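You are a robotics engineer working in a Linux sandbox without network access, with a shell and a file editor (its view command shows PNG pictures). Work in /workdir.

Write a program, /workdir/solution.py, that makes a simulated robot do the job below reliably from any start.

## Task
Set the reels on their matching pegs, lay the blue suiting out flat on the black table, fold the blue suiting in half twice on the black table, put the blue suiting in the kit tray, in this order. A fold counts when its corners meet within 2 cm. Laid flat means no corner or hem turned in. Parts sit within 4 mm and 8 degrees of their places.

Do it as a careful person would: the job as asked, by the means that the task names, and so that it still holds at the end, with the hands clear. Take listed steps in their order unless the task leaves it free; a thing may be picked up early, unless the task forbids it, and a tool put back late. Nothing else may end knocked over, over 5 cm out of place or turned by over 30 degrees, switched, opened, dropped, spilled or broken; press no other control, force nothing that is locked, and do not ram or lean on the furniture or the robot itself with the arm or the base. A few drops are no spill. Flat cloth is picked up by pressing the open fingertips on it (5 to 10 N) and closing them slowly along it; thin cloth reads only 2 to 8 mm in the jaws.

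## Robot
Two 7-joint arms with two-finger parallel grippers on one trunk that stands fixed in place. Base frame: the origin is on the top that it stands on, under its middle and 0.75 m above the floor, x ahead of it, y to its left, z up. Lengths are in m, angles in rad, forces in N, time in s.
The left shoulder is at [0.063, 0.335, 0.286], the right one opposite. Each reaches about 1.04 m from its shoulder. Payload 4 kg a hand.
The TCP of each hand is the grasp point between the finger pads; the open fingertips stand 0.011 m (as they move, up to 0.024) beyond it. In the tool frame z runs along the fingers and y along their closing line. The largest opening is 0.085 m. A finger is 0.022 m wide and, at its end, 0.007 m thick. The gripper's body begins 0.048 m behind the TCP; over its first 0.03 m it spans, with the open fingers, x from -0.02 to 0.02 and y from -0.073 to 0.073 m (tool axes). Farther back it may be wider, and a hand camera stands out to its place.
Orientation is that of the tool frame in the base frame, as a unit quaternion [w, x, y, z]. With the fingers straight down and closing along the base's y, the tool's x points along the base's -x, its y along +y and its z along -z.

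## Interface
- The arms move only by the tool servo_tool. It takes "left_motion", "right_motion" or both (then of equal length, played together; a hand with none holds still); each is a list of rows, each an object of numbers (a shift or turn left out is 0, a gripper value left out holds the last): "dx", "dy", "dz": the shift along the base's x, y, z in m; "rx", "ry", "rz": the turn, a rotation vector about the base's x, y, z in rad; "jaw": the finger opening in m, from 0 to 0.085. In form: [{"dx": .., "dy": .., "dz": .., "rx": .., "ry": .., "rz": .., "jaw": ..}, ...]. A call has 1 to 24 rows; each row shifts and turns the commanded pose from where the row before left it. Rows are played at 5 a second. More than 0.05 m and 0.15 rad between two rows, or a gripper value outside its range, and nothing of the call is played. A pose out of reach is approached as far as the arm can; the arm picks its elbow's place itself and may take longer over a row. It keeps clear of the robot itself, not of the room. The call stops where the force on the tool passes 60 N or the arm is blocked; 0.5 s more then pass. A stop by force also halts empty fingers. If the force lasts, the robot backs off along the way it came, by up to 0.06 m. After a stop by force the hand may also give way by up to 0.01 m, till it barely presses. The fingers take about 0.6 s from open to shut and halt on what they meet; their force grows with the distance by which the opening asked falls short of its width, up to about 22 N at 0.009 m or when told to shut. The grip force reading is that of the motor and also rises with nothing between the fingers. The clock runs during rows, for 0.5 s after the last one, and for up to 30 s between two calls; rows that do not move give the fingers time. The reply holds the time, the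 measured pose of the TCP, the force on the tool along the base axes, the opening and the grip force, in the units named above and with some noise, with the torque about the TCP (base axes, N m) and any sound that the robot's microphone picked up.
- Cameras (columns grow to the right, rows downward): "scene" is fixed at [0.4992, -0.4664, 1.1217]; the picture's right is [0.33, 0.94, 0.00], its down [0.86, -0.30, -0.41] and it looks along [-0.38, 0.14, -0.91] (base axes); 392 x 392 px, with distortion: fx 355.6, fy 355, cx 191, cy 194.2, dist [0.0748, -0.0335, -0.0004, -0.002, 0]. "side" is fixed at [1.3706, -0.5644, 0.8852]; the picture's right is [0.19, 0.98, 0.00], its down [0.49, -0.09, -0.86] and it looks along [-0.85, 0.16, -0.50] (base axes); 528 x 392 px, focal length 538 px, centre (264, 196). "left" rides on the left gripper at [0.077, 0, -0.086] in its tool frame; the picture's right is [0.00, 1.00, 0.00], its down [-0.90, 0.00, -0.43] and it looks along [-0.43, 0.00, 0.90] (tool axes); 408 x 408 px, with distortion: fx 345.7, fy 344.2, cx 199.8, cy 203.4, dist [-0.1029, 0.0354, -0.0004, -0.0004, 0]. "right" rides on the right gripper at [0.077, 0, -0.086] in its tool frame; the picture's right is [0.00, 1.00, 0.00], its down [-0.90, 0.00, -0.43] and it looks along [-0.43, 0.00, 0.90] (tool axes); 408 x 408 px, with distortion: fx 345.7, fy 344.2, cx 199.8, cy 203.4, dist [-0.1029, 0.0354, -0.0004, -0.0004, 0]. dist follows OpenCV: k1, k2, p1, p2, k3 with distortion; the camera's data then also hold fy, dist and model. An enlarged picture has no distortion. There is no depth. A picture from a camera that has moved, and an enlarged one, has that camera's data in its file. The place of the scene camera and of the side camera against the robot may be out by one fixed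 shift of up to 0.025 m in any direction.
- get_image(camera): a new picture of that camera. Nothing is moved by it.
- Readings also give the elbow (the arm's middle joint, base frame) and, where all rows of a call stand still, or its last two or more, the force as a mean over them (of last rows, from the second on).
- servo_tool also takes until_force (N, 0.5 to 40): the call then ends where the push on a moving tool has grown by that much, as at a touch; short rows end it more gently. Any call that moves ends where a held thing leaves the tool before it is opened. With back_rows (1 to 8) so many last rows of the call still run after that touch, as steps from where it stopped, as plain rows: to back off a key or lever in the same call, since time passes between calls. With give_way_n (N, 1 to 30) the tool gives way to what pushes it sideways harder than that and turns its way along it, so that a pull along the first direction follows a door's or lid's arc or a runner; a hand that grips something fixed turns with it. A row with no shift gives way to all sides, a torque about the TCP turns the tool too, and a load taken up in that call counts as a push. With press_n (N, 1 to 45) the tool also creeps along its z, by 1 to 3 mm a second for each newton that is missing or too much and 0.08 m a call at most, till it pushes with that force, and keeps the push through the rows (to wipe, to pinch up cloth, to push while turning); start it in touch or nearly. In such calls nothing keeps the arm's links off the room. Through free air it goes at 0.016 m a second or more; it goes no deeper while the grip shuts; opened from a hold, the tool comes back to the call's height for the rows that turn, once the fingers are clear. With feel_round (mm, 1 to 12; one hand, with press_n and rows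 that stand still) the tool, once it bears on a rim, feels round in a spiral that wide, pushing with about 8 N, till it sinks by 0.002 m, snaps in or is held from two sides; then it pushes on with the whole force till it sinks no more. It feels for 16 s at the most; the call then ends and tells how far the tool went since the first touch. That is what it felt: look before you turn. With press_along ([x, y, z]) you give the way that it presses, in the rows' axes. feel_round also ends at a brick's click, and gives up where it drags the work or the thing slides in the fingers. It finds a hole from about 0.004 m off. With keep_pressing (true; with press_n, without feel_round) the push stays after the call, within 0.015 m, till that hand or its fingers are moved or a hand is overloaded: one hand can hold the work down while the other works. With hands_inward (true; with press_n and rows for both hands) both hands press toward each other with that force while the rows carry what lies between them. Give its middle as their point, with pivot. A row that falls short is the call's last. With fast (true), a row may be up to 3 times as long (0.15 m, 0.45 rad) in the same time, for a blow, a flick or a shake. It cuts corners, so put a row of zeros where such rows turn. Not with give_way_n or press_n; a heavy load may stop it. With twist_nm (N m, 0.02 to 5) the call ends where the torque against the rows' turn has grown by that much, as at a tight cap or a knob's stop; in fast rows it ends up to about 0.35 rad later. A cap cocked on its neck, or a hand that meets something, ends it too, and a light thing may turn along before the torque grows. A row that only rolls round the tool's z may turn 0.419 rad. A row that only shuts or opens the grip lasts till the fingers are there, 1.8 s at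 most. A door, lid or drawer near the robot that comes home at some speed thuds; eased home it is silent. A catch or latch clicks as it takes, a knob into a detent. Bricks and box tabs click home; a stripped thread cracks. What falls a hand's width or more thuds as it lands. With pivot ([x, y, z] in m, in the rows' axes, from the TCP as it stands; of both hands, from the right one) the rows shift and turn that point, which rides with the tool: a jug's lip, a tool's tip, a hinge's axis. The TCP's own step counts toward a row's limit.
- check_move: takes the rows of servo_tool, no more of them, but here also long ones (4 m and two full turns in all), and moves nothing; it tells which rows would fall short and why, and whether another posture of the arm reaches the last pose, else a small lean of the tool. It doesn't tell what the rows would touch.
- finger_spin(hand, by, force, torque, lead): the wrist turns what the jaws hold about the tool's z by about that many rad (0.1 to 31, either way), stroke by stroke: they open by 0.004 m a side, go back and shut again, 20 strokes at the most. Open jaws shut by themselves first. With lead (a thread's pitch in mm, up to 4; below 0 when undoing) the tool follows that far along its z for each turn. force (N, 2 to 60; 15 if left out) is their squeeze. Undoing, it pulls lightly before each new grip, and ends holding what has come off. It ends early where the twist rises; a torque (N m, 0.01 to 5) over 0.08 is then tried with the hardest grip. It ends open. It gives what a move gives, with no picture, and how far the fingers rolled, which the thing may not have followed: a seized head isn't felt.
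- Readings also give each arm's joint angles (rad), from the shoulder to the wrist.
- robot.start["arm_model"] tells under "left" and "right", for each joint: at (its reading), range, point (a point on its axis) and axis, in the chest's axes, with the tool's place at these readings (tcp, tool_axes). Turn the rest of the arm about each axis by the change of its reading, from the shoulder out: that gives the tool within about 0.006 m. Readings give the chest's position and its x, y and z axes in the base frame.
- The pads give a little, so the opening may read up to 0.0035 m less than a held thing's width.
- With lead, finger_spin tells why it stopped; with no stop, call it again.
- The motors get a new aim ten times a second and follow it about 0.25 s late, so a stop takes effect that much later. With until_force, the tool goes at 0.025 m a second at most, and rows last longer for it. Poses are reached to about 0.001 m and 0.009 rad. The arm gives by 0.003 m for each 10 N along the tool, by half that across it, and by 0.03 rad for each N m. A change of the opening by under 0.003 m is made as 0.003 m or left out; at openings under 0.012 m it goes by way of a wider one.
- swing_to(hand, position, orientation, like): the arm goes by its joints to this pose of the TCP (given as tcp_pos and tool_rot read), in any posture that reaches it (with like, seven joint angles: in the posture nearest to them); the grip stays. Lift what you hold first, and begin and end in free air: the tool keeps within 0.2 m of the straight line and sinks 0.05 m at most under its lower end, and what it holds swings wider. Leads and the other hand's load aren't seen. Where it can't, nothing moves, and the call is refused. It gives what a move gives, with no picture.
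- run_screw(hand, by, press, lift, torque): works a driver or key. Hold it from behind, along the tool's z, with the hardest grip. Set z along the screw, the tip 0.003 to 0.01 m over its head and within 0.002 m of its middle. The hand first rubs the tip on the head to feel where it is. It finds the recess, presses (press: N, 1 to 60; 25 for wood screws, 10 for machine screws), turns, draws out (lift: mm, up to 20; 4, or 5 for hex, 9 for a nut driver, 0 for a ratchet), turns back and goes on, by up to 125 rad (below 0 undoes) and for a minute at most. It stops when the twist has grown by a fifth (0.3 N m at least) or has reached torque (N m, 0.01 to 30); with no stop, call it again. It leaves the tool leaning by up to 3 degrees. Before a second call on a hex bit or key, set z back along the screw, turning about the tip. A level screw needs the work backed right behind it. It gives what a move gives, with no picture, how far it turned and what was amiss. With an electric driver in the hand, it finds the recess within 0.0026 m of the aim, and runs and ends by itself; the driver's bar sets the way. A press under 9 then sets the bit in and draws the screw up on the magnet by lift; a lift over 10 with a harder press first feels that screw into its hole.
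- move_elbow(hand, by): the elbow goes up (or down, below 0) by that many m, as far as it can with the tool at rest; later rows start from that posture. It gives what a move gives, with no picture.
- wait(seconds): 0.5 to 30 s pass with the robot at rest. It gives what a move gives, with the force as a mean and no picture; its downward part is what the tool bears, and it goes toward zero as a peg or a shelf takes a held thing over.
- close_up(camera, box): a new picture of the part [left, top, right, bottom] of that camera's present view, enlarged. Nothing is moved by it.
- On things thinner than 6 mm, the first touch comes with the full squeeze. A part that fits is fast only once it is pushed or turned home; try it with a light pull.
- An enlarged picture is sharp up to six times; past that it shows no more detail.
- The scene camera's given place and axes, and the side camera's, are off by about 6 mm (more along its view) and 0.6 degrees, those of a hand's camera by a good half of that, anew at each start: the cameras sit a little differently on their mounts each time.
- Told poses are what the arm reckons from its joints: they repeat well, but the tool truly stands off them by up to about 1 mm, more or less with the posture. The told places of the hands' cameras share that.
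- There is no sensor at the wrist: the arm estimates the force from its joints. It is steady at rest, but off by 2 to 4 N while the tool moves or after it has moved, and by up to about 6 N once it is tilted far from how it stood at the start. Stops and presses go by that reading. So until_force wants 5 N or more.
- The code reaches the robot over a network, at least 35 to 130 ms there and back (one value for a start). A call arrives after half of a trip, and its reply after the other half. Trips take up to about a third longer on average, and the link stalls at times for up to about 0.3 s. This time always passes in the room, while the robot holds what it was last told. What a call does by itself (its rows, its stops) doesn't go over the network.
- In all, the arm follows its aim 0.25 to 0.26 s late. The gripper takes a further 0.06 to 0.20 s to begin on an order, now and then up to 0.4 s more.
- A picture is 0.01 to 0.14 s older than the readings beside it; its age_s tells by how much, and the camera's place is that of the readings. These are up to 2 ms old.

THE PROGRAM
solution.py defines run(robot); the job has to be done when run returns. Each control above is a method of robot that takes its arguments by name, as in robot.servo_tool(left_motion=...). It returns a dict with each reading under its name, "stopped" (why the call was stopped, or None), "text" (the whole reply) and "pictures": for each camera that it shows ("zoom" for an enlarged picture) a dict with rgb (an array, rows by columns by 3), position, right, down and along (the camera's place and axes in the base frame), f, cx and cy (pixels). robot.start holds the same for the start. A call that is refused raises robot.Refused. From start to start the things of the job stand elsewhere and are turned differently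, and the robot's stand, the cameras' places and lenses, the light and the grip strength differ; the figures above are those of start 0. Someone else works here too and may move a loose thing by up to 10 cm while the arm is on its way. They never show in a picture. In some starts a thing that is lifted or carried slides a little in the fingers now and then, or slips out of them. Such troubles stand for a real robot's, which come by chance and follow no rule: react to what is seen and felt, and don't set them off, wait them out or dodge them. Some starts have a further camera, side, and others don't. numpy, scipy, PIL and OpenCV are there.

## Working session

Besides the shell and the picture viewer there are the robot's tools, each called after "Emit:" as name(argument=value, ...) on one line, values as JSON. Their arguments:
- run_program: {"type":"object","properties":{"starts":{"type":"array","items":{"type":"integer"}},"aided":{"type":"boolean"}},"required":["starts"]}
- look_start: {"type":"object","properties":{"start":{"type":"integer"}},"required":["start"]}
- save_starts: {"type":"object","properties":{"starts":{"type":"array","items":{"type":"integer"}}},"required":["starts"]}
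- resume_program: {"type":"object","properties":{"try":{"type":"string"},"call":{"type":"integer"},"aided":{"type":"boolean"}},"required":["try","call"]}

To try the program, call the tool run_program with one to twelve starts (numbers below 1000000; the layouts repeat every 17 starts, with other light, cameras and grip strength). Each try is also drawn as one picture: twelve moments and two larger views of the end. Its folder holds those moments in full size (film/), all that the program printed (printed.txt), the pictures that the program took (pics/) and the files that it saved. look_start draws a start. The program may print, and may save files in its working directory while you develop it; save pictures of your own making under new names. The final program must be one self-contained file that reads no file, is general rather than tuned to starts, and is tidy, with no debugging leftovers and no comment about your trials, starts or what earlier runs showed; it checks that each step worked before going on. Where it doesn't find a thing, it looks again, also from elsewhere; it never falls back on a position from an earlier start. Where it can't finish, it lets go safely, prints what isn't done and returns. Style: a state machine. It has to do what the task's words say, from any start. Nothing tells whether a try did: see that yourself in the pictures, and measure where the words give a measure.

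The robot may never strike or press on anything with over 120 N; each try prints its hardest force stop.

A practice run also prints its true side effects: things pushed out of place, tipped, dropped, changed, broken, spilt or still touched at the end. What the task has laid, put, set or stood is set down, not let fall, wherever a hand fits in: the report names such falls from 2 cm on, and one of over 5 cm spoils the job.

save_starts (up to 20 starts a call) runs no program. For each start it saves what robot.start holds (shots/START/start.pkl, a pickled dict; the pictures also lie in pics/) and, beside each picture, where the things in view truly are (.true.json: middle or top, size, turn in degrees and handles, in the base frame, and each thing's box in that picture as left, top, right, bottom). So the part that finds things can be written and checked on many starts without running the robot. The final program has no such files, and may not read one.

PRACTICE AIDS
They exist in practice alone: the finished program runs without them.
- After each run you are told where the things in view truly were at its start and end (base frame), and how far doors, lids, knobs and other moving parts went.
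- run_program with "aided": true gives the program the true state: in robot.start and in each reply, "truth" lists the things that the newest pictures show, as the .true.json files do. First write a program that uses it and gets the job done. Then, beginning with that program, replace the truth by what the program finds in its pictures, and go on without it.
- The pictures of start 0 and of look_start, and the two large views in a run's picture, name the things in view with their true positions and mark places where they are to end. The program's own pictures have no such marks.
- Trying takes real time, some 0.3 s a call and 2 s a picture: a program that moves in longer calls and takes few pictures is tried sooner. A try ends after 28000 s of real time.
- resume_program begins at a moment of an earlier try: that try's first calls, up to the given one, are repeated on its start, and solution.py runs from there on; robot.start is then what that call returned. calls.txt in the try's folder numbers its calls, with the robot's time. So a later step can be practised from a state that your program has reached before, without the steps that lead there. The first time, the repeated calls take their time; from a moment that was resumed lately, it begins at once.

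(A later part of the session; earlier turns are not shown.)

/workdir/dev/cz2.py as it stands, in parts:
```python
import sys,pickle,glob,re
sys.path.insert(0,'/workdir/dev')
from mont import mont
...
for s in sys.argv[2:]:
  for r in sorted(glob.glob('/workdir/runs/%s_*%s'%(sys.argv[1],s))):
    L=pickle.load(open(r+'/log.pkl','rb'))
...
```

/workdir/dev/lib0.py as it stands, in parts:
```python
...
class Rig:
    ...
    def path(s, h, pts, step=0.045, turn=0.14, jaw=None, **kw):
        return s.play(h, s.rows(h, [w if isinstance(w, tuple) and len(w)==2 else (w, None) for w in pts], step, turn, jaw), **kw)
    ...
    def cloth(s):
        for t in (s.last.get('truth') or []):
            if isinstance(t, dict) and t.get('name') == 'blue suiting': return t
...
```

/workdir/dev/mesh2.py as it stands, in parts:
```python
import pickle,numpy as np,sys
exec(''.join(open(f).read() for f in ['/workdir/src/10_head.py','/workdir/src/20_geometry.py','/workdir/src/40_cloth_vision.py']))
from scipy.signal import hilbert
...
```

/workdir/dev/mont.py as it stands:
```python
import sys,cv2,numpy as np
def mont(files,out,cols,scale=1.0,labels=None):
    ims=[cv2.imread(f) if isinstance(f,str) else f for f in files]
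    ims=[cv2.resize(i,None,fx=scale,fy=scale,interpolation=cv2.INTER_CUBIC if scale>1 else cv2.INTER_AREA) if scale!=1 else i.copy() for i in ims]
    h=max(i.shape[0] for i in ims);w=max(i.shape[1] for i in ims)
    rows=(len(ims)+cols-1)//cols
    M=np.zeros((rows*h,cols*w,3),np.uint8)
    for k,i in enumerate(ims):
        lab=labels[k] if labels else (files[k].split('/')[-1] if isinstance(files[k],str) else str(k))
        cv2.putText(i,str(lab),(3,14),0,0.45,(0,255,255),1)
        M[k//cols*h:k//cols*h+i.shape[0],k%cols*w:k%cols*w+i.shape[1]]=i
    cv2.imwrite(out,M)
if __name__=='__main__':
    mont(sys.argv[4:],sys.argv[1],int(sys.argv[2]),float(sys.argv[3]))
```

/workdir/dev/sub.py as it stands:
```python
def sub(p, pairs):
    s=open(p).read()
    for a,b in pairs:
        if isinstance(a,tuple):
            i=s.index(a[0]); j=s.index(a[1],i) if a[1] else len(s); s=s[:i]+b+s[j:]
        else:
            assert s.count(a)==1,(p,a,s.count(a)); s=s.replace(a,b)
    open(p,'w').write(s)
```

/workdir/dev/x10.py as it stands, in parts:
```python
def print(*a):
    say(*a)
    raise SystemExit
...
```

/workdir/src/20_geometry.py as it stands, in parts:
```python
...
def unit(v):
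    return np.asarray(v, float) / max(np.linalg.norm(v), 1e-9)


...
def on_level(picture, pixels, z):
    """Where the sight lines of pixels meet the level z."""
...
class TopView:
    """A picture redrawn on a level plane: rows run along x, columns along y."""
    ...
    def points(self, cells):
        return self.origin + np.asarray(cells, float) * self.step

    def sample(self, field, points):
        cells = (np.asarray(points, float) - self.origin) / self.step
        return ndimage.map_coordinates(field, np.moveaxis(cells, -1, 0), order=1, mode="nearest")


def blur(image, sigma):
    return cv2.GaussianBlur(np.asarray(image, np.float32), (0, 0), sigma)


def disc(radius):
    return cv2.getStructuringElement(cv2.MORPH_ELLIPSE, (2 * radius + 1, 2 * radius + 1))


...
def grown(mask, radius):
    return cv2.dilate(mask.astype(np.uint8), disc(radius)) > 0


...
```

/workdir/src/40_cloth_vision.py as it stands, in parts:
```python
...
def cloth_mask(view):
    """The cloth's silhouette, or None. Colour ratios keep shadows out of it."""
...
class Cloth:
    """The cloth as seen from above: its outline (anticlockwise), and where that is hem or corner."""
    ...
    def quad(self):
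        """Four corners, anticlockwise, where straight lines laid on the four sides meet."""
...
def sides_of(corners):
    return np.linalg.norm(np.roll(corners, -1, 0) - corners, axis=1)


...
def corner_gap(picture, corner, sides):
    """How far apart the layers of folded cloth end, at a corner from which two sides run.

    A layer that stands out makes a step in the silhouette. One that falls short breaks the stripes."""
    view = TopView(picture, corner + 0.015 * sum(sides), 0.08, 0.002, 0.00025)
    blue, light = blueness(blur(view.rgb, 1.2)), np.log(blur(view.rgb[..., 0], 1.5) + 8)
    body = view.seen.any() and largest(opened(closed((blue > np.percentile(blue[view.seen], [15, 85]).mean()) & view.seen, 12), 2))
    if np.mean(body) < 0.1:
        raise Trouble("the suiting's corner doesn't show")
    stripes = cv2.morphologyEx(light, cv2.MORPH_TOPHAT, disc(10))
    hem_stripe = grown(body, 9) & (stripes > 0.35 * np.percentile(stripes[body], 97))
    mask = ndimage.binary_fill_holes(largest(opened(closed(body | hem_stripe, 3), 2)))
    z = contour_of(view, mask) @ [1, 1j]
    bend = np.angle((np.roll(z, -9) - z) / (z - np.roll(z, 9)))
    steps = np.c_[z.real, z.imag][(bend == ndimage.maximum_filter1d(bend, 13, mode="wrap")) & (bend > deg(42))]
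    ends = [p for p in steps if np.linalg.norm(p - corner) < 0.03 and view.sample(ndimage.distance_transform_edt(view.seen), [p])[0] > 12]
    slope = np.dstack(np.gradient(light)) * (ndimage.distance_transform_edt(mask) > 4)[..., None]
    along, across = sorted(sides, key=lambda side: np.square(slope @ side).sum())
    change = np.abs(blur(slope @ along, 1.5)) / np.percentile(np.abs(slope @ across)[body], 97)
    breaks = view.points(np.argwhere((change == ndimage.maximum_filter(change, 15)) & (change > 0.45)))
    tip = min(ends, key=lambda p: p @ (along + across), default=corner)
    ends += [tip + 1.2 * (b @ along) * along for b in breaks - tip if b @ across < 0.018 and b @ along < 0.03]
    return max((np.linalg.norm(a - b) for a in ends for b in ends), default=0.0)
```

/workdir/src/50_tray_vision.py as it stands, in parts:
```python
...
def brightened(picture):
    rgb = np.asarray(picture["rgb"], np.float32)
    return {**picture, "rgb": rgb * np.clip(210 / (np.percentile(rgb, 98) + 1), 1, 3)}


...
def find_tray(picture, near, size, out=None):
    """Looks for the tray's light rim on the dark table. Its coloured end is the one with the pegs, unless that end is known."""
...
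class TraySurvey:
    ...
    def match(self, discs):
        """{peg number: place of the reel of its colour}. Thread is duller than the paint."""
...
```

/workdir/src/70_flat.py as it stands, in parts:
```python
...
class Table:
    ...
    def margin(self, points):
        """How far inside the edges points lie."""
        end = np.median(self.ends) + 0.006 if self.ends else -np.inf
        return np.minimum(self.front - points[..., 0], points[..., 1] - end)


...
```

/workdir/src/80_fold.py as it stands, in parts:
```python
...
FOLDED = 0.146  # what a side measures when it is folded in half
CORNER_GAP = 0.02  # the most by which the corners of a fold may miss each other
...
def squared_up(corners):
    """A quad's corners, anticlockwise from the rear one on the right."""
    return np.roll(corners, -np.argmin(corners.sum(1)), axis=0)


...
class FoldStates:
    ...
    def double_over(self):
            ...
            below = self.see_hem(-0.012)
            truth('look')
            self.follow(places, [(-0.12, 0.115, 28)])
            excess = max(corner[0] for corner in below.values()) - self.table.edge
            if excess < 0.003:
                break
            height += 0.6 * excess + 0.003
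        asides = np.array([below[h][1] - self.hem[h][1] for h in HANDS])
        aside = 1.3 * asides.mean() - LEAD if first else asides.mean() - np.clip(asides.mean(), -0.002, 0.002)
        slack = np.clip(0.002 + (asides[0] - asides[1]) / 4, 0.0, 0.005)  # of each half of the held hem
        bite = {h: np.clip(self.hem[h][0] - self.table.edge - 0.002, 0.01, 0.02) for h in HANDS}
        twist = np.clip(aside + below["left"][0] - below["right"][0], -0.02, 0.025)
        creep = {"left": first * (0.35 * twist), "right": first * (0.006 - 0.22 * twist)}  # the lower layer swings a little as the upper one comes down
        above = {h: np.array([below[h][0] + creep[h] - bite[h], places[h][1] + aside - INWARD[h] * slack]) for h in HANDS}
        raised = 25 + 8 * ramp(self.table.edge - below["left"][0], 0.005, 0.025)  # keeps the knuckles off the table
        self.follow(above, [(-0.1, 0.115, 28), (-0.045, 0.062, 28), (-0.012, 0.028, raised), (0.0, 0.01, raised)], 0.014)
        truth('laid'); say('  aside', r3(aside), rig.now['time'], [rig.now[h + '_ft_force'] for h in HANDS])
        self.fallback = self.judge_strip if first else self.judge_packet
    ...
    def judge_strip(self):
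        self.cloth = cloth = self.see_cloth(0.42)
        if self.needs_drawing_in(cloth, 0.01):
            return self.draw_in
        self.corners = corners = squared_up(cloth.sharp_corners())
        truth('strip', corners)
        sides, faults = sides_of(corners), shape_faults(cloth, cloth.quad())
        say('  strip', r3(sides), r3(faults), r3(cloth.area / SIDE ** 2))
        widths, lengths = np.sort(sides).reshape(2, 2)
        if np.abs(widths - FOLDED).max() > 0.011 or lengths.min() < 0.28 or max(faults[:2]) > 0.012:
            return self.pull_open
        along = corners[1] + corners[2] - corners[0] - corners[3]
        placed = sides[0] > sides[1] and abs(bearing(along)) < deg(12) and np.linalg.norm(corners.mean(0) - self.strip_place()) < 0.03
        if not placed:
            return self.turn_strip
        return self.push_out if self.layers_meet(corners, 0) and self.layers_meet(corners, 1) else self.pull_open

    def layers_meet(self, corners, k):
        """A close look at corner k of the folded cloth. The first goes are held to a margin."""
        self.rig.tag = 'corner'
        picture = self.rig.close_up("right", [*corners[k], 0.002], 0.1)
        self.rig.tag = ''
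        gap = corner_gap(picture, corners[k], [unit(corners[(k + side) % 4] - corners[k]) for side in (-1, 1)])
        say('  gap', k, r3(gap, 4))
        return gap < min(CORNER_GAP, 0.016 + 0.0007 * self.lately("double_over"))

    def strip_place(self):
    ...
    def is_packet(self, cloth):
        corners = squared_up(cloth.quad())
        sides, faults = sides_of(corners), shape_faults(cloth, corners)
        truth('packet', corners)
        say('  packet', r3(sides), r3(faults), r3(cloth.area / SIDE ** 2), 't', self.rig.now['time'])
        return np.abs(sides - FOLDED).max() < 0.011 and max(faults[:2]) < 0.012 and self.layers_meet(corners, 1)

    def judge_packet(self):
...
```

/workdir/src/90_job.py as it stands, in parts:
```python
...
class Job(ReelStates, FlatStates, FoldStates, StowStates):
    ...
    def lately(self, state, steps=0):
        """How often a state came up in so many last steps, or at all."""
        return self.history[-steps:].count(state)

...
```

View /workdir/view/a.png

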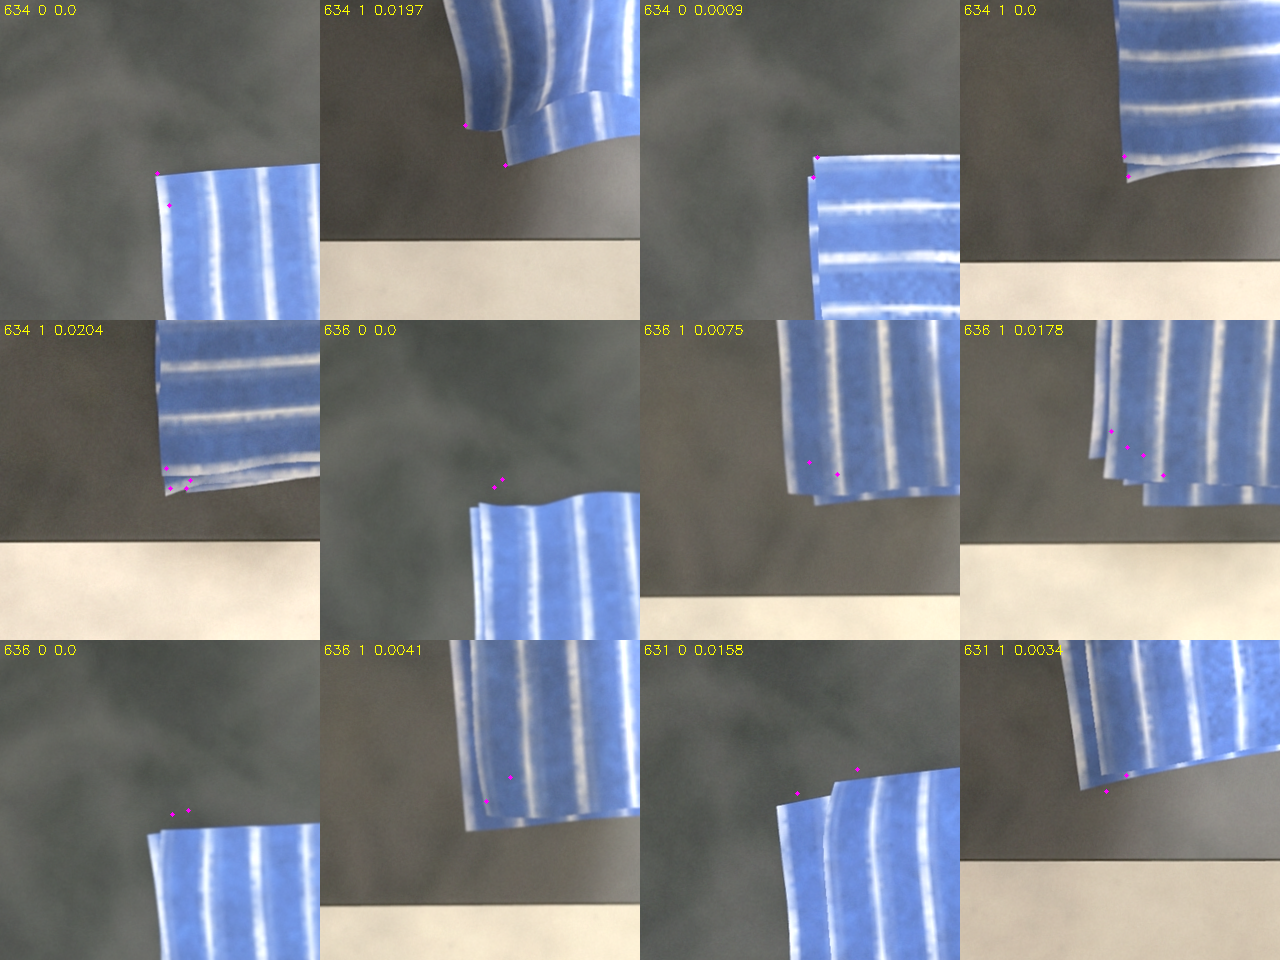

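```bash
cd /workdir; cat > dev/f8.py <<'E'
# fold 2: y offsets
import sys,glob,re,numpy as np
rows=[]
for run in sys.argv[1:]:
  for r in sorted(glob.glob('/workdir/runs/%s_*'%run)):
    T=open(r+'/log.txt').read().split('\n')
    for i,l in enumerate(T):
        if not l.startswith('   T pushed'): continue
        seg=[l]
        for m in T[i+1:]:
            if m.startswith('   T pushed') or re.match(r'[a-z_]+: ',m): break
            seg.append(m)
            if m.startswith('   T left'): break
        if not seg[-1].startswith('   T left') or not any(m.startswith('  aside ') for m in seg): continue
        g=lambda tag:[np.array(eval(re.match(r'   T \w+ (\[\[.*?\]\])',m).group(1))) for m in seg if m.startswith('   T '+tag)][-1]
        P=g('pushed')
        if np.ptp(P[:,1])>100: continue
        hems=[eval(m[6:]) for m in seg if m.startswith('  hem')]
        a,b=hems[0],hems[-1]
        if None in (a['left'],a['right'],b['left'],b['right']): continue
        aside=float([m for m in seg if m.startswith('  aside ')][0].split()[1])*1000
        sl,sr=b['left'][1]-a['left'][1],b['right'][1]-a['right'][1]
        slack=np.clip(2+(sl-sr)/4,0,5)
        G,K,F=g('gripped'),g('look'),g('left')
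        top=np.argsort(-K[:,2])[:2]; low=np.argsort(K[:,2])[:2]
        e=F[top].mean(0)-F[low].mean(0)
        d=np.linalg.norm(F[:,None]-F,axis=-1).max()
        rows.append((int(r[-3:]),sl,sr,aside,aside-slack,e[1],e[0],b['left'][0]-380,b['right'][0]-380,a['left'][1]-a['right'][1],b['left'][1]-b['right'][1],d))
R=np.array(rows,float); np.set_printoptions(suppress=True,linewidth=200,precision=1); print('start sl sr aside movedR ey ex blx brx w0 w1 d'); print(R)
y=R[:,5]-R[:,4]
for w in (0,0.25,0.5,0.75,1):
    e=y+w*R[:,2]+(1-w)*R[:,1]; print(w,e.mean().round(1),e.std().round(1))
A=np.c_[np.ones(len(R)),R[:,4],R[:,1],R[:,2]]; c=np.linalg.lstsq(A,R[:,5],rcond=None)[0]; np.set_printoptions(precision=2); print(c,(R[:,5]-A@c).std(),R[:,5].mean(),R[:,5].std())
A=np.c_[np.ones(len(R)),R[:,7],R[:,8]]; c=np.linalg.lstsq(A,R[:,6],rcond=None)[0]; print('ex',c,(R[:,6]-A@c).std(),R[:,6].mean(),R[:,6].std())
E
python dev/f8.py 059 062 064 066 067
```

```text
start sl sr aside movedR ey ex blx brx w0 w1 d
[[539.    6.    7.    5.    3.2  -5.5  -0.5 -26.  -25.  145.  144.    9.1]
 [540.   -5.   -8.   -5.   -7.8   4.   -3.  -23.  -20.  143.  146.   17.5]
 [542.    0.    3.    0.   -1.2  -1.    1.  -18.  -17.  146.  143.    5. ]
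 [545.    3.   11.    5.    5.   -3.   -1.  -32.  -32.  146.  138.    7.2]
 [547.    9.   13.    9.    8.   -0.5   2.  -23.  -21.  150.  146.    5.5]
 [548.    8.    7.    6.    3.8   0.    0.  -15.  -14.  148.  149.    9.1]
 [549.    1.   12.    5.    5.  -10.   -2.  -39.  -34.  145.  134.   14. ]
 [551.   17.   20.   17.   15.8   2.5   0.5 -17.   -9.  150.  147.    8.1]
 [552.  -11.   -7.   -7.   -8.   -1.5  -2.5   3.    2.  151.  147.   14.9]
 [553.   -3.   -2.   -1.   -2.8   8.5   5.5 -26.  -25.  146.  145.   18. ]
 [554.  -10.   -9.   -8.   -9.8   4.5   2.    0.   -2.  149.  148.    7.3]
 [555.   -3.    2.    0.   -0.8   0.5   0.5  -4.  -12.  145.  140.    6.8]
 [556.  -10.  -10.   -8.  -10.    0.5   0.5   0.   -2.  151.  151.   18.5]
 [558.   -5.    2.    0.   -0.2   3.5   0.  -19.  -21.  147.  140.   15.1]
 [559.   -9.   -9.   -7.   -9.    0.   -0.5  -6.   -8.  148.  148.   16.3]
 [560.    4.    5.    3.    1.2   3.5   0.  -27.  -27.  153.  152.    6.6]
 [561.   -7.   -4.   -4.   -5.2   0.5  -2.   -2.   -2.  147.  144.   13.6]
 [562.    4.    7.    4.    2.8   0.5  -1.   -1.    2.  148.  145.    5.2]
 [563.    1.    7.    2.    1.5  -7.   -3.5 -24.  -18.  144.  138.   15.3]
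 [566.   -1.    4.    0.   -0.8  -5.5  -2.  -23.  -23.  146.  141.   11.1]
 [567.   12.   10.    9.    6.5   4.5  -2.5 -11.   -8.  145.  147.   17.9]
 [568.    6.    5.    4.    1.8  -5.   -2.  -20.  -21.  148.  149.   12.9]
 [570.   -8.  -11.   -8.  -10.8   7.    2.5   1.   -1.  142.  145.   10.3]
 [572.   -8.   -9.   -7.   -9.2   4.5   1.  -12.  -20.  142.  143.   11.2]
 [573.   11.   13.   10.    8.5   0.   -2.  -18.   -9.  147.  145.   14. ]
 [574.   -7.   -9.   -6.   -8.5   6.5   3.   -6.  -11.  144.  146.    9.7]
 [613.  -12.   -9.   -9.  -10.2   1.5   1.    1.   -4.  146.  143.    6. ]
 [614.  -10.   -9.   -8.   -9.8   5.5  -0.5   0.  -10.  144.  143.    9.9]
 [615.   -3.   18.    6.    6.   -0.5  -1.5 -28.  -19.  145.  124.   14.2]
 [616.   -6.   -7.   -5.   -7.2   5.    2.  -18.  -22.  144.  145.    9.5]
 [617.   -6.  -13.   -8.  -11.8   3.   -2.5 -15.  -21.  141.  148.   12.1]
 [618.   -7.  -11.   -7.  -10.    6.5   0.  -11.  -17.  142.  146.   13.7]
 [619.  -10.  -10.   -8.  -10.    0.    0.5  -7.  -15.  145.  145.    6.1]
 [620.    3.   11.    5.    5.    3.5  -1.  -32.  -26.  147.  139.   20.2]
 [621.  -15.  -15.  -13.  -15.    6.5  -4.5  -6.  -20.  147.  147.   20.1]
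 [622.   21.   17.   17.   14.   10.5  -1.  -12.   -4.  141.  145.   17.1]
 [623.  -16.  -16.  -14.  -16.    0.5  -1.  -10.  -18.  148.  148.   10.5]
 [624.   -1.   -3.   -0.   -2.5   8.5   2.   -3.    3.  141.  143.   13.5]
 [625.  -12.  -14.  -11.  -13.5   1.5   0.5   1.   -6.  144.  146.    5.5]
 [626.  -14.  -11.  -10.  -11.2   3.5  -1.   -8.  -17.  145.  142.    9.3]
 [627.    0.    1.    0.   -1.8   1.5  -0.5 -27.  -27.  152.  151.    6.1]
 [628.   -4.   14.    3.    3.  -11.   -5.5 -30.  -21.  140.  122.   16.2]
 [628.   -8.  -12.   -8.  -11.    1.   -0.5  -8.  -11.  141.  145.    8.7]
 [629.  -17.  -13.  -13.  -14.    6.    4.   -4.  -17.  152.  148.   10.8]
 [630.   15.   14.   12.    9.8  -2.   -2.5 -10.   -2.  144.  145.    6.7]
 [631.    5.   23.   12.   12.  -15.   -6.5 -26.  -11.  145.  127.   23.6]
 [632.  -16.  -12.  -12.  -13.    4.5   2.5   1.  -12.  148.  144.    6.7]
 [633.  -21.  -15.  -16.  -16.5   1.5  -4.    0.   -8.  150.  144.    9.7]
 [634.    2.    8.    3.    2.5  -5.   -1.5 -30.  -22.  151.  145.    9.9]
 [635.    4.    7.    4.    2.8  -0.5  -2.5 -21.  -20.  148.  145.    9.1]
 [636.   -4.   -7.   -4.   -6.8  -0.5  -0.5 -12.   -9.  143.  146.   17.1]
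 [636.    7.   12.    7.    6.2  -5.5  -2.  -22.   -8.  148.  143.   15.8]]
0 1.0 6.9
0.25 1.6 5.8
0.5 2.2 4.8
0.75 2.9 4.1
1 3.5 3.7
[ 6.05  2.17 -0.22 -1.71] 3.5197393372358827 0.8173076923076923 5.024008557143242
ex [-0.38  0.13 -0.11] 2.085879410781257 -0.625 2.25720001840265
```

```bash
cd /workdir; cat >> dev/f8.py <<'E'
A=np.c_[np.ones(len(R)),R[:,1],R[:,2]]; c=np.linalg.lstsq(A,y,rcond=None)[0]; print('y on 1,sl,sr',c,(y-A@c).std())
A=np.c_[np.ones(len(R)),R[:,2]]; c=np.linalg.lstsq(A,y,rcond=None)[0]; print('y on 1,sr',c,(y-A@c).std())
A=np.c_[np.ones(len(R)),R[:,2],R[:,9]-146,R[:,7]+15]; c=np.linalg.lstsq(A,y,rcond=None)[0]; print('y on 1,sr,w0,blx',c,(y-A@c).std())
E
python dev/f8.py 059 062 064 066 067 | tail -3
python - <<'E'
import sys
sys.path.insert(0,'/workdir/dev')
from sub import sub
sub('/workdir/src/40_cloth_vision.py',[
('''    change = np.abs(blur(slope @ along, 1.5)) / np.percentile(np.abs(slope @ across)[body], 97)
    breaks = view.points(np.argwhere((change == ndimage.maximum_filter(change, 15)) & (change > 0.45)))
''','''    change = (np.abs(blur(slope @ along, 1.5)) - 0.4 * np.abs(blur(slope @ across, 1.5))) / np.percentile(np.abs(slope @ across)[body], 97)
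    breaks = view.points(np.argwhere((change == ndimage.maximum_filter(change, 15)) & (change > 0.4)))
'''),
('b @ across < 0.018','b @ across < 0.013')])
E
cat > dev/cg.py <<'E'
import sys,pickle,glob,re
sys.path.insert(0,'/workdir/dev')
exec(''.join(open(f).read() for f in sorted(glob.glob('/workdir/src/*.py'))))
for run in sys.argv[1:]:
  for r in sorted(glob.glob('/workdir/runs/%s_*'%run)):
    L=pickle.load(open(r+'/log.pkl','rb')); out=[]
    for k,e in enumerate(L):
        if e['tag']!='corner': continue
        j=max(i for i in range(k) if 'cloth' in L[i])
        p=L[j]['pic']; v=TopView(p,L[j]['cloth']['centre'],0.5); q=squared_up(Cloth(v,cloth_mask(v)).quad())
        c=on_level(e['pic'],[[204,204]],0.002)[0]; n=np.linalg.norm(q-c,axis=1).argmin()
        t=[t for t in e['truth'] or [] if t['name']=='blue suiting']
        d=-1
        if t:
            C=np.array(t[0]['own_corners']); C=C[np.linalg.norm(C[:,:2]-c,axis=1)<0.06]; d=1000*np.linalg.norm(C[:,None]-C,axis=-1).max()
        out.append('%s%d %2d/%2d'%('P' if sides_of(q).max()<0.2 else 's',n,d,round(1000*corner_gap(e['pic'],q[n],[unit(q[(n+s)%4]-q[n]) for s in (-1,1)]))))
    print(r[-3:],' | '.join(out))
E
python dev/cg.py 066 067
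```

```text
y on 1,sl,sr [ 3.83  0.14 -1.09] 3.6109026397925774
y on 1,sr [ 3.47 -0.99] 3.6696253916671435
y on 1,sr,w0,blx [ 3.39 -0.93 -0.04  0.08] 3.607721056669247
613 P1  6/ 6
614 P1  9/13
615 P1 14/ 9
616 P1  9/ 4
617 P1 12/13
618 P1 13/14
619 P1  6/ 0
620 P1 20/20
621 P1 20/17
622 P1 17/ 0
623 P1 10/10
624 P1 13/13
625 s0 11/12 | s1  5/ 6 | P1  5/ 5
626 s0  7/ 7 | s1  8/ 0 | P1  9/ 7
627 s0  7/ 0 | s1  5/ 1 | P1  6/ 3
628 s0  7/ 7 | s1  5/ 6 | s0 11/10 | s1 13/14 | P1  8/ 5
629 s0  8/ 8 | s1 10/ 8 | P1 10/ 8
630 s0  9/ 9 | s1  8/ 6 | P1  6/ 6
631 s0 16/16 | s1  6/ 4
632 s0  5/ 0 | s1  4/ 4 | P1  6/ 5
633 s0 11/10 | s1  6/ 0 | P1  9/ 0
634 s0  8/ 0 | s1 14/17 | s0  5/ 0 | s1  5/ 0 | P1  9/21
635 s0  5/ 0 | s1  6/ 5 | P1  9/10
636 s0  3/ 3 | s1  7/ 8 | P1 17/18 | s0  4/ 0 | s1 11/ 4
```

```bash
cd /workdir; cat > /tmp/d.py <<'E'
import sys,pickle,glob,re
src=''.join(open(f).read() for f in sorted(glob.glob('/workdir/src/*.py')))
src=src.replace("    ends += [tip + 1.2","    print('ends',np.round((np.array(ends)-corner)*1000),'breaks',[(np.round([(b-tip)@along*1000,(b-tip)@across*1000]).tolist(),round(float(view.sample(change,[b])[0]),2)) for b in breaks]); cv2.imwrite('/workdir/view/a.png',cv2.resize(np.hstack([view.rgb[...,::-1]*1.3,np.dstack([change*255]*3),np.dstack([mask*255]*3)]).clip(0,255).astype(np.uint8),None,fx=1.4,fy=1.4))\n    ends += [tip + 1.2")
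exec(src)
for run,s,idx in (('066','621',0),('067','634',-1)):
    r=glob.glob('/workdir/runs/%s_*%s'%(run,s))[0]
    L=pickle.load(open(r+'/log.pkl','rb')); k=[i for i,e in enumerate(L) if e['tag']=='corner'][idx]; e=L[k]
    j=max(i for i in range(k) if 'cloth' in L[i])
    p=L[j]['pic']; v=TopView(p,L[j]['cloth']['centre'],0.5); q=squared_up(Cloth(v,cloth_mask(v)).quad()); n=1
    print(corner_gap(e['pic'],q[n],[unit(q[(n+s)%4]-q[n]) for s in (-1,1)]))
E
python /tmp/d.py
```

```text
ends [[-1.  1.]
 [ 2.  3.]] breaks [([13.0, 8.0], 1.05), ([2.0, 16.0], 0.83), ([3.0, 28.0], 0.86), ([2.0, 25.0], 0.7), ([4.0, 38.0], 0.87), ([1.0, 38.0], 0.72), ([1.0, 41.0], 0.47)]
0.017435884181669463
ends [[ 5. -0.]
 [ 3. 14.]
 [ 2. 21.]] breaks [([2.0, 39.0], 0.52), ([1.0, 31.0], 0.98), ([1.0, 27.0], 0.71)]
0.020962162101916423
```

View /workdir/view/a.png

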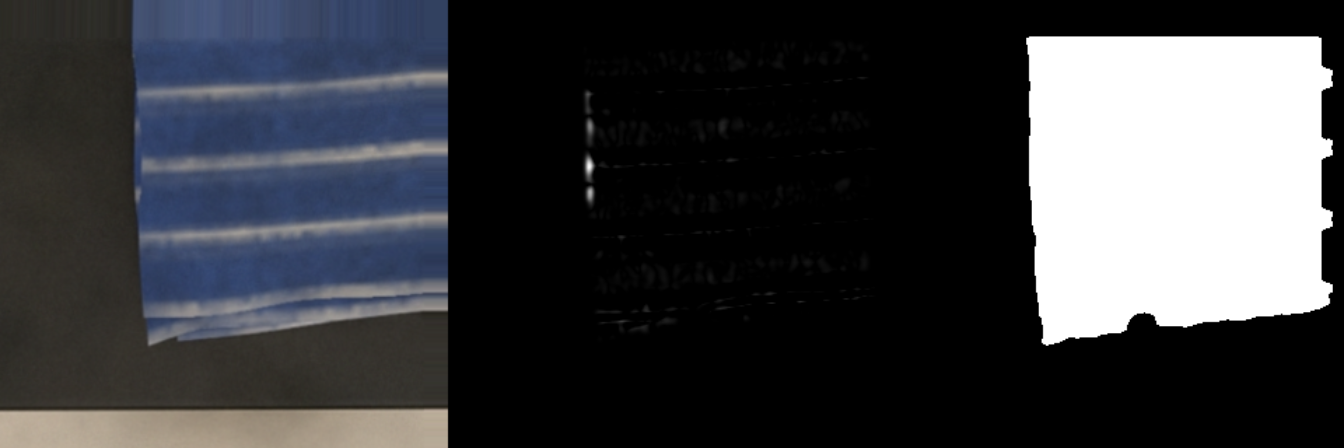

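```bash
cd /workdir; python - <<'E'
import sys
sys.path.insert(0,'/workdir/dev')
from sub import sub
sub('/workdir/src/40_cloth_vision.py',[
('cv2.MORPH_TOPHAT, disc(10))','cv2.MORPH_TOPHAT, disc(20))'),
('grown(body, 9) & (stripes > 0.35','grown(body, 14) & (stripes > 0.4'),
('''    ends = [p for p in steps if np.linalg.norm(p - corner) < 0.03 and view.sample(ndimage.distance_transform_edt(view.seen), [p])[0] > 12]
''','''    steps = steps[(np.linalg.norm(steps - corner, axis=1) < 0.03) & (view.sample(ndimage.distance_transform_edt(view.seen), steps) > 12)]
    ends = [p for p in steps if ((p - steps) @ np.transpose(sides)).min(1).max() < 0.0005]  # none stands out beyond these both ways
'''),
('tip + 1.2 * (b @ along)','tip + 1.3 * (b @ along)'),
])
sub('/workdir/src/80_fold.py',[
('''else asides.mean() - np.clip(asides.mean(), -0.002, 0.002)
''','''else asides[1] - 0.0015  # a strip's corners are all on its right
'''),
])
E
python dev/cg.py 066 067; grep -n "isn't where it was" -B25 src/50_tray_vision.py | head -80
```

```text
613 P1  6/ 6
614 P1  9/13
615 P1 14/ 9
616 P1  9/ 4
617 P1 12/14
618 P1 13/14
619 P1  6/ 0
620 P1 20/21
621 P1 20/16
622 P1 17/ 0
623 P1 10/11
624 P1 13/14
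625 s0 11/12 | s1  5/ 5 | P1  5/ 5
626 s0  7/ 7 | s1  8/ 0 | P1  9/ 8
627 s0  7/ 2 | s1  5/ 1 | P1  6/ 1
628 s0  7/ 7 | s1  5/ 6 | s0 11/10 | s1 13/ 0 | P1  8/ 5
629 s0  8/ 8 | s1 10/ 9 | P1 10/ 9
630 s0  9/ 9 | s1  8/ 6 | P1  6/ 5
631 s0 16/16 | s1  6/ 4
632 s0  5/ 0 | s1  4/ 4 | P1  6/ 5
633 s0 11/10 | s1  6/ 0 | P1  9/ 0
634 s0  8/ 0 | s1 14/18 | s0  5/ 0 | s1  5/ 0 | P1  9/ 0
635 s0  5/ 0 | s1  6/ 6 | P1  9/10
636 s0  3/ 0 | s1  7/ 8 | P1 17/18 | s0  4/ 0 | s1 11/ 4
182-    """How a hand's camera sits on its mount, so that all its sightings of a thing agree.
183-
184-    Takes, for each thing, a list of (picture, point at which it shows the thing)."""
185-    groups = [[(p, project(p, point), point[2]) for p, point in seen] for seen in sightings if len(seen) > 1]
186-
187-    def misfit(mount):
188-        places = [np.array([on_level(remounted(p, mount), uv, z) for p, uv, z in group]) for group in groups]
189-        apart = np.concatenate([(p - p.mean(0)).ravel() / 0.0004 for p in places])
190-        return np.r_[apart / (1 + apart ** 2) ** 0.25, mount[:3] / 0.003, mount[3:] / deg(0.4)]
191-
192-    return least_squares(lambda milli: misfit(milli / 1000), np.zeros(6), diff_step=1e-3).x / 1000 if groups else np.zeros(6)
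193-
194-
195-class TraySurvey:
196-    """What several pictures of one hand's camera tell: its mount, the tray and the standing reels."""
197-
198-    def __init__(self, pictures, near, end_known):
199-        trays = [find_tray(p, near.centre, 0.6, near.out if end_known else None) for p in pictures]
200-
201-        def alike(a, b):
202-            return a and b and np.linalg.norm(a.centre - b.centre) < 0.025 and a.out @ b.out > 0.9
203-
204-        self.tray = max(trays, key=lambda a: sum(bool(alike(a, b)) for b in trays))
205-        trays = [t if alike(t, self.tray) else None for t in trays]
206-        if sum(t is not None for t in trays) < 2:
207:            raise Trouble("the tray isn't where it was")
```

```bash
cd /workdir; python - <<'E'
import sys
sys.path.insert(0,'/workdir/dev')
from sub import sub
sub('/workdir/src/40_cloth_vision.py',[('tip + 1.3 * (b @ along)','tip + 1.4 * (b @ along)')])
sub('/workdir/src/80_fold.py',[
('''        return self.push_out if self.layers_meet(corners, 0) and self.layers_meet(corners, 1) else self.pull_open

    def layers_meet(self, corners, k):
        """A close look at corner k of the folded cloth. The first goes are held to a margin."""
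''','''        return self.push_out if max(self.gap_at(corners, 0), self.gap_at(corners, 1)) < CORNER_GAP else self.pull_open

    def gap_at(self, corners, k):
        """By how much the layers miss each other at corner k of the folded cloth."""
'''),
('''        return gap < min(CORNER_GAP, 0.016 + 0.0007 * self.lately("double_over"))
''','''        return gap
'''),
('''        return np.abs(sides - FOLDED).max() < 0.011 and max(faults[:2]) < 0.012 and self.layers_meet(corners, 1)
''','''        margin = max(0.0025 - 0.001 * (self.lately("double_over") // 2 - 1), 0.0)  # for the way to the tray
        return np.abs(sides - FOLDED).max() < 0.013 and max(faults[:2]) < 0.012 and self.gap_at(corners, 1) < CORNER_GAP - margin
'''),
])
E
sed -n 1,181p src/50_tray_vision.py; sed -n 207,250p src/50_tray_vision.py
```

```text
# ---------------------------------------------------------------- seeing the tray, its pegs and the reels

TRAY_SIZE = np.array([0.29, 0.23])  # toward the row of pegs, and along it
TRAY_RIM, TRAY_FLOOR, BED_SIZE = 0.022, 0.005, 0.22
PEG_ROW, PEG_PITCH, PEG_COUNT = 0.111, 0.055, 4  # the row lies that far from the tray's middle
DISC_RADIUS = 0.024  # the coloured disc under each peg
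REEL_RADIUS, REEL_HEIGHT, BORE_RADIUS = 0.0175, 0.052, 0.0035
REEL_TOP = TRAY_FLOOR + REEL_HEIGHT


def shades(rgb):
    return np.log(np.asarray(rgb, np.float32) + 10)


def tint(rgb):
    """Colour without brightness."""
    s = shades(rgb)
    return np.stack([s[..., 0] - s[..., 1], s[..., 2] - s[..., 1]], -1)


def brightened(picture):
    rgb = np.asarray(picture["rgb"], np.float32)
    return {**picture, "rgb": rgb * np.clip(210 / (np.percentile(rgb, 98) + 1), 1, 3)}


class Tray:
    """The tray's middle, and the way from there to its row of pegs."""

    def __init__(self, centre, angle):
        self.centre, self.out = np.asarray(centre, float), heading(angle)
        self.along = left_of(self.out)

    def place(self, out, along):
        return self.centre + np.multiply.outer(out, self.out) + np.multiply.outer(along, self.along)

    def local(self, points):
        return (np.asarray(points) - self.centre) @ np.array([self.out, self.along]).T

    def floor_at(self, point):
        return TRAY_FLOOR if (np.abs(self.local(point)) < TRAY_SIZE / 2).all() else 0.0

    def room(self, points):
        """How far points lie from the walls and the reels, be it in the free compartment or outside."""
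        local = self.local(points)
        return np.maximum((np.abs(local) - TRAY_SIZE / 2).max(-1), BED_SIZE / 2 - np.abs(local - self.local(self.bed)).max(-1))

    @property
    def bed(self):
        """The middle of the compartment that is free for the cloth."""
        return self.place(-0.03, 0.0)

    @property
    def pegs(self):
        return self.place(PEG_ROW, (np.arange(PEG_COUNT) - (PEG_COUNT - 1) / 2) * PEG_PITCH)

    def fitted(self, numbers, points):
        """The tray moved so that the pegs of these numbers stand at these points."""
        old, new = self.pegs[numbers] @ [1, 1j], np.asarray(points) @ [1, 1j]
        turn = np.exp(1j * np.angle(np.vdot(old - old.mean(), new - new.mean()) + 1e-12))
        centre = new.mean() + (self.centre @ [1, 1j] - old.mean()) * turn
        return Tray([centre.real, centre.imag], bearing(self.out) + np.angle(turn))


def find_tray(picture, near, size, out=None):
    """Looks for the tray's light rim on the dark table. Its coloured end is the one with the pegs, unless that end is known."""
    view = TopView(picture, near, size, TRAY_RIM, 0.003)
    light = np.where(view.seen, shades(view.rgb).mean(-1), np.median(shades(view.rgb)[view.seen]))
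    warm = np.where(view.seen, np.clip(tint(view.rgb) @ [1, -1], -0.2, 0.6), 0)
    woody = (np.minimum(light, np.percentile(light, 85)) + warm).astype(np.float32)
    x, y = np.mgrid[-68:69, -68:69] * view.step
    best = (0.45, None, None)
    for angle in np.arange(0, math.pi, deg(2)):
        c, s = heading(angle)
        beyond = np.maximum(np.abs(c * x + s * y) - TRAY_SIZE[0] / 2, np.abs(c * y - s * x) - TRAY_SIZE[1] / 2)
        kernel = np.clip(-beyond / view.step, -1, 1) * (np.abs(beyond) < 0.007)
        kernel = np.where(kernel > 0, kernel / kernel[kernel > 0].sum(), -kernel / kernel[kernel < 0].sum())
        score = cv2.filter2D(woody, -1, kernel.astype(np.float32), borderType=cv2.BORDER_REPLICATE)
        if score.max() > best[0]:
            best = (score.max(), view.points(np.unravel_index(score.argmax(), score.shape)), angle)
    if best[1] is None:
        return None
    trays = [on_discs(picture, Tray(best[1], best[2] + turn)) for turn in (0, math.pi)]
    return max(trays, key=lambda t: np.ptp(disc_tints(picture, t), axis=0).sum() if out is None else t.out @ out)


def on_discs(picture, tray):
    """The tray shifted so that the rims of its four discs lie where the picture shows edges."""
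    view = TopView(picture, tray.pegs.mean(0), 0.26, TRAY_FLOOR)
    change = np.array(np.gradient(blur(shades(view.rgb), 1.0), axis=(0, 1)))
    change -= 0.7 * change.mean(-1, keepdims=True)  # shadows count for less
    rays, shifts = spokes(40), np.moveaxis(np.mgrid[-12:13, -12:13], 0, -1).reshape(-1, 2) * 0.001
    rims = shifts[:, None, None] + tray.pegs[:, None] + DISC_RADIUS * rays
    outward = [sum(view.sample(change[axis, ..., k] * view.seen, rims) * rays[:, axis] for axis in (0, 1)) for k in range(3)]
    votes = np.sqrt(np.linalg.norm(outward, axis=0)).sum((1, 2))
    return Tray(tray.centre + shifts[votes.argmax()], bearing(tray.out))


def colours_at(picture, points):
    """The colours that a picture shows at points; nan outside of it."""
    u, v = np.moveaxis(project(picture, points), -1, 0)
    rgb = np.asarray(picture["rgb"], np.float32)
    return np.stack([ndimage.map_coordinates(rgb[..., k], [v, u], order=1, cval=np.nan) for k in range(3)], -1)


def lifted(points, z):
    return np.concatenate([points, np.broadcast_to(z, points.shape[:-1])[..., None]], -1)


def spokes(count):
    return np.array([heading(a) for a in np.arange(count) * 2 * math.pi / count])


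def disc_tints(picture, tray):
    """The discs' colours, taken near their rims, which stay in sight around a reel."""
    ring = tray.pegs[:, None] + (DISC_RADIUS - 0.003) * spokes(32)
    return np.ma.masked_invalid(tint(colours_at(picture, lifted(ring, TRAY_FLOOR)))).mean(1).filled(0.0)


def fit_circle(picture, centre, radius, z, slack):
    """The centre of a level circle within slack of a guess, or None if too little of its rim shows."""
    rays, step = spokes(72), 0.0002
    ticks = np.arange(-slack, slack + step / 2, step)
    shifts = np.stack(np.meshgrid(ticks, ticks), -1).reshape(-1, 2)
    for reach in (slack, 0.001):
        offsets = np.arange(-reach - 0.0016, reach + 0.0017, step)
        profile = shades(colours_at(picture, lifted(centre + rays[:, None] * (radius + offsets)[:, None], z)))
        change = np.nan_to_num(ndimage.gaussian_filter(profile, (0.7, 2, 0), order=(0, 1, 0), mode=("wrap", "nearest", "nearest")))
        edge = np.linalg.norm(change - 0.7 * change.mean(-1, keepdims=True), axis=-1)  # shadows count for less
        if reach == slack:
            cells = (shifts @ rays.T - offsets[0]) / step
            votes = ndimage.map_coordinates(np.sqrt(edge), [np.broadcast_to(np.arange(len(rays)), cells.shape), cells], order=1)
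            centre = centre + shifts[votes.sum(1).argmax()]
    off = offsets[4:-4][edge[:, 4:-4].argmax(1)]
    on_rim = (np.abs(off - np.median(off)) < 0.0008) & (np.abs(off) < 0.0015)
    model = np.c_[rays, np.ones(len(rays))]
    for _ in range(3):
        if on_rim.mean() < 0.4:
            return None
        fit = np.linalg.lstsq(model[on_rim], off[on_rim], rcond=None)[0]
        on_rim = np.abs(off - model @ fit) < 0.0006
    return centre + fit[:2]


def find_reels(picture, near, size, z=REEL_TOP, shaded=False):
    """The centres of standing reels: light round tops with a dark bore. A top in the hand's shade is dull and patchy."""
    contrast = 0.2 if shaded else 0.45
    view = TopView(picture, near, size, z)
    light = blur(shades(view.rgb).mean(-1), 0.8)
    face = np.min([ndimage.shift(light, r / view.step * ray, order=1, mode="nearest") for r in (0.0065, 0.009) for ray in spokes(10)], axis=0)
    score = blur(face - light, 0.8) * view.seen
    patch = np.moveaxis(np.mgrid[-22:23, -22:23], 0, -1) * 0.00025
    radii = (BORE_RADIUS - 0.0015, BORE_RADIUS + 0.0017, REEL_RADIUS - 0.006, REEL_RADIUS - 0.0018, REEL_RADIUS + 0.0018)
    reels = []
    for peak in np.argwhere((score == ndimage.maximum_filter(score, 15)) & (score > contrast / 2)):
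        centre, high, low = view.points(peak), face[tuple(peak)], light[tuple(peak)]
        for _ in range(2):
            shade = shades(colours_at(picture, lifted(centre + patch, z))).mean(-1)
            dark = np.nan_to_num(ramp(shade, 0.8 * high + 0.2 * low, 0.5 * (high + low))) * (np.linalg.norm(patch, axis=-1) < 0.0055)
            centre = centre + np.tensordot(dark, patch, 2) / (dark.sum() + 1e-6)
        bore, lip, top, rim, beyond = (shades(colours_at(picture, lifted(centre + r * spokes(24), z))) for r in radii)
        edge, unevenness = (np.percentile(np.nan_to_num(np.linalg.norm(rim - other, axis=1)), share) for other, share in ((beyond, 70), (top, 50)))
        size = math.sqrt(dark.sum() / math.pi) * 0.00025
        if np.percentile((lip - bore).mean(1), 10) > contrast and (shaded or edge > max(0.25, 4 * unevenness)) and abs(size - BORE_RADIUS) < 0.001:
            reels.append(centre)
    return reels


def thread_tints(picture, reel, reels):
    """Colour samples of the thread, from that part of a reel's side that the camera sees."""
    eye = np.asarray(picture["position"])
    turns = bearing(eye[:2] - reel) + np.linspace(-0.7, 0.7, 9)
    side = np.array([[*(reel + (REEL_RADIUS - 0.002) * heading(a)), z] for a in turns for z in np.linspace(0.014, 0.048, 12)])
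    on_top = eye[:2] + (side[:, :2] - eye[:2]) * (REEL_TOP - eye[2]) / (side[:, 2:] - eye[2])
    clear = np.all([np.linalg.norm(on_top - c, axis=1) > REEL_RADIUS + 0.003 for c in reels], axis=0)
    tints = tint(colours_at(picture, side[clear]))
    return tints[np.isfinite(tints).all(1)]


def fit_mount(sightings):
            raise Trouble("the tray isn't where it was")
        discs, reels = [[] for _ in range(PEG_COUNT)], []
        for picture, tray in zip(pictures, trays):
            for k, peg in enumerate(tray.pegs if tray else []):
                centre = fit_circle(picture, peg, DISC_RADIUS, TRAY_FLOOR, 0.005)
                discs[k] += [] if centre is None else [(picture, np.r_[centre, TRAY_FLOOR])]
            for centre in find_reels(picture, self.tray.centre, 0.56):
                known = [r for r in reels if np.linalg.norm(r[0][1][:2] - centre) < 0.02]
                reels += [] if known else [[]]
                (known or reels)[-1].append((picture, self.at_true_height(picture, centre)))
        reels = sorted((r for r in reels if len(r) > 1), key=len, reverse=True)[:PEG_COUNT]
        self.mount = fit_mount(reels + discs)
        self.reels = [self.place(r) for r in reels]
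        pegs = {k: self.place(d) for k, d in enumerate(discs) if len(d) > 1}
        pegs.update({k: r for k, p in enumerate(self.tray.pegs) for r in self.reels if np.linalg.norm(r - p) < DISC_RADIUS})
        if len(pegs) < 2:
            raise Trouble("the pegs don't show")
        self.tray = self.tray.fitted(list(pegs), list(pegs.values()))
        self.pictures = [remounted(p, self.mount) for p in pictures]
        self.disc_tints = disc_tints(self.pictures[0], self.tray)
        self.threads = [np.concatenate([thread_tints(p, r, self.reels) for p in self.pictures]) for r in self.reels]

    def at_true_height(self, picture, centre):
        z = self.tray.floor_at(centre) + REEL_HEIGHT
        return np.r_[on_level(picture, project(picture, [*centre, REEL_TOP]), z), z]

    def place(self, sightings):
        return np.median([on_level(remounted(p, self.mount), project(p, point), point[2]) for p, point in sightings], axis=0)

    def match(self, discs):
        """{peg number: place of the reel of its colour}. Thread is duller than the paint."""
        wanted = 0.4 * np.median(discs, axis=0) + 0.6 * discs
        cost = np.zeros((len(self.reels), PEG_COUNT))
        for k, (reel, thread) in enumerate(zip(self.reels, self.threads)):
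            cost[k] = ((np.median(thread, axis=0) - wanted) ** 2).sum(1) if len(thread) >= 15 else 0.0
            cost[k] -= 0.05 * (np.linalg.norm(self.tray.pegs - reel, axis=1) < 0.006)
        return {int(peg): self.reels[k] for k, peg in zip(*linear_sum_assignment(cost))}
```

```bash
cd /workdir; cat > /tmp/d.py <<'E'
import sys,pickle,glob,re
sys.path.insert(0,'/workdir/dev')
from mont import mont
src=''.join(open(f).read() for f in sorted(glob.glob('/workdir/src/*.py')))
src=src.replace("    if best[1] is None:\n","    print('   best',best)\n    if best[1] is None:\n")
exec(src)
r=glob.glob('/workdir/runs/067_*631')[0]
L=pickle.load(open(r+'/log.pkl','rb'))
print([(i,e['cam'],e['n']) for i,e in enumerate(L[:24])])
ims=[];lab=[]
for i in (1,2,3,12,13,14,15,16,17,18):
    p=brightened(L[i]['pic']); t=find_tray(p,[0.221,-0.154],0.6,np.array([-1,0.0]))
    print(i,None if t is None else (t.centre.round(3),t.out.round(2)))
    ims.append(np.clip(p['rgb'],0,255).astype(np.uint8)[...,::-1].copy()); lab.append(str(i))
mont(ims,'/workdir/view/a.png',5,0.7,lab)
E
python /tmp/d.py
```

```text
[(0, 'scene', 1), (1, 'left', 3), (2, 'left', 5), (3, 'left', 7), (4, 'left', 10), (5, 'left', 16), (6, 'left', 22), (7, 'left', 28), (8, 'left', 33), (9, 'left', 39), (10, 'left', 45), (11, 'left', 51), (12, 'left', 56), (13, 'left', 58), (14, 'left', 61), (15, 'left', 66), (16, 'left', 68), (17, 'left', 70), (18, 'left', 72), (19, 'right', 76), (20, 'right', 87), (21, 'right', 98), (22, 'right', 108), (23, 'right', 123)]
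   best (np.float32(0.82878315), array([ 0.221, -0.154]), np.float64(0.0))
1 (array([ 0.219, -0.154]), array([-1.,  0.]))
   best (np.float32(0.9826082), array([ 0.218, -0.154]), np.float64(0.0))
2 (array([ 0.219, -0.153]), array([-1.,  0.]))
   best (np.float32(0.9431032), array([ 0.218, -0.154]), np.float64(0.0))
3 (array([ 0.218, -0.154]), array([-1.,  0.]))
   best (0.45, None, None)
12 None
   best (0.45, None, None)
13 None
   best (0.45, None, None)
14 None
   best (np.float32(0.8641509), array([ 0.218, -0.154]), np.float64(0.0))
15 (array([ 0.212, -0.163]), array([-1.,  0.]))
   best (np.float32(0.7806132), array([ 0.218, -0.154]), np.float64(0.0))
16 (array([ 0.219, -0.153]), array([-1.,  0.]))
   best (np.float32(0.86304337), array([ 0.218, -0.154]), np.float64(0.0))
17 (array([ 0.219, -0.153]), array([-1.,  0.]))
   best (np.float32(0.79236346), array([ 0.218, -0.154]), np.float64(0.0))
18 (array([ 0.218, -0.154]), array([-1.,  0.]))
```

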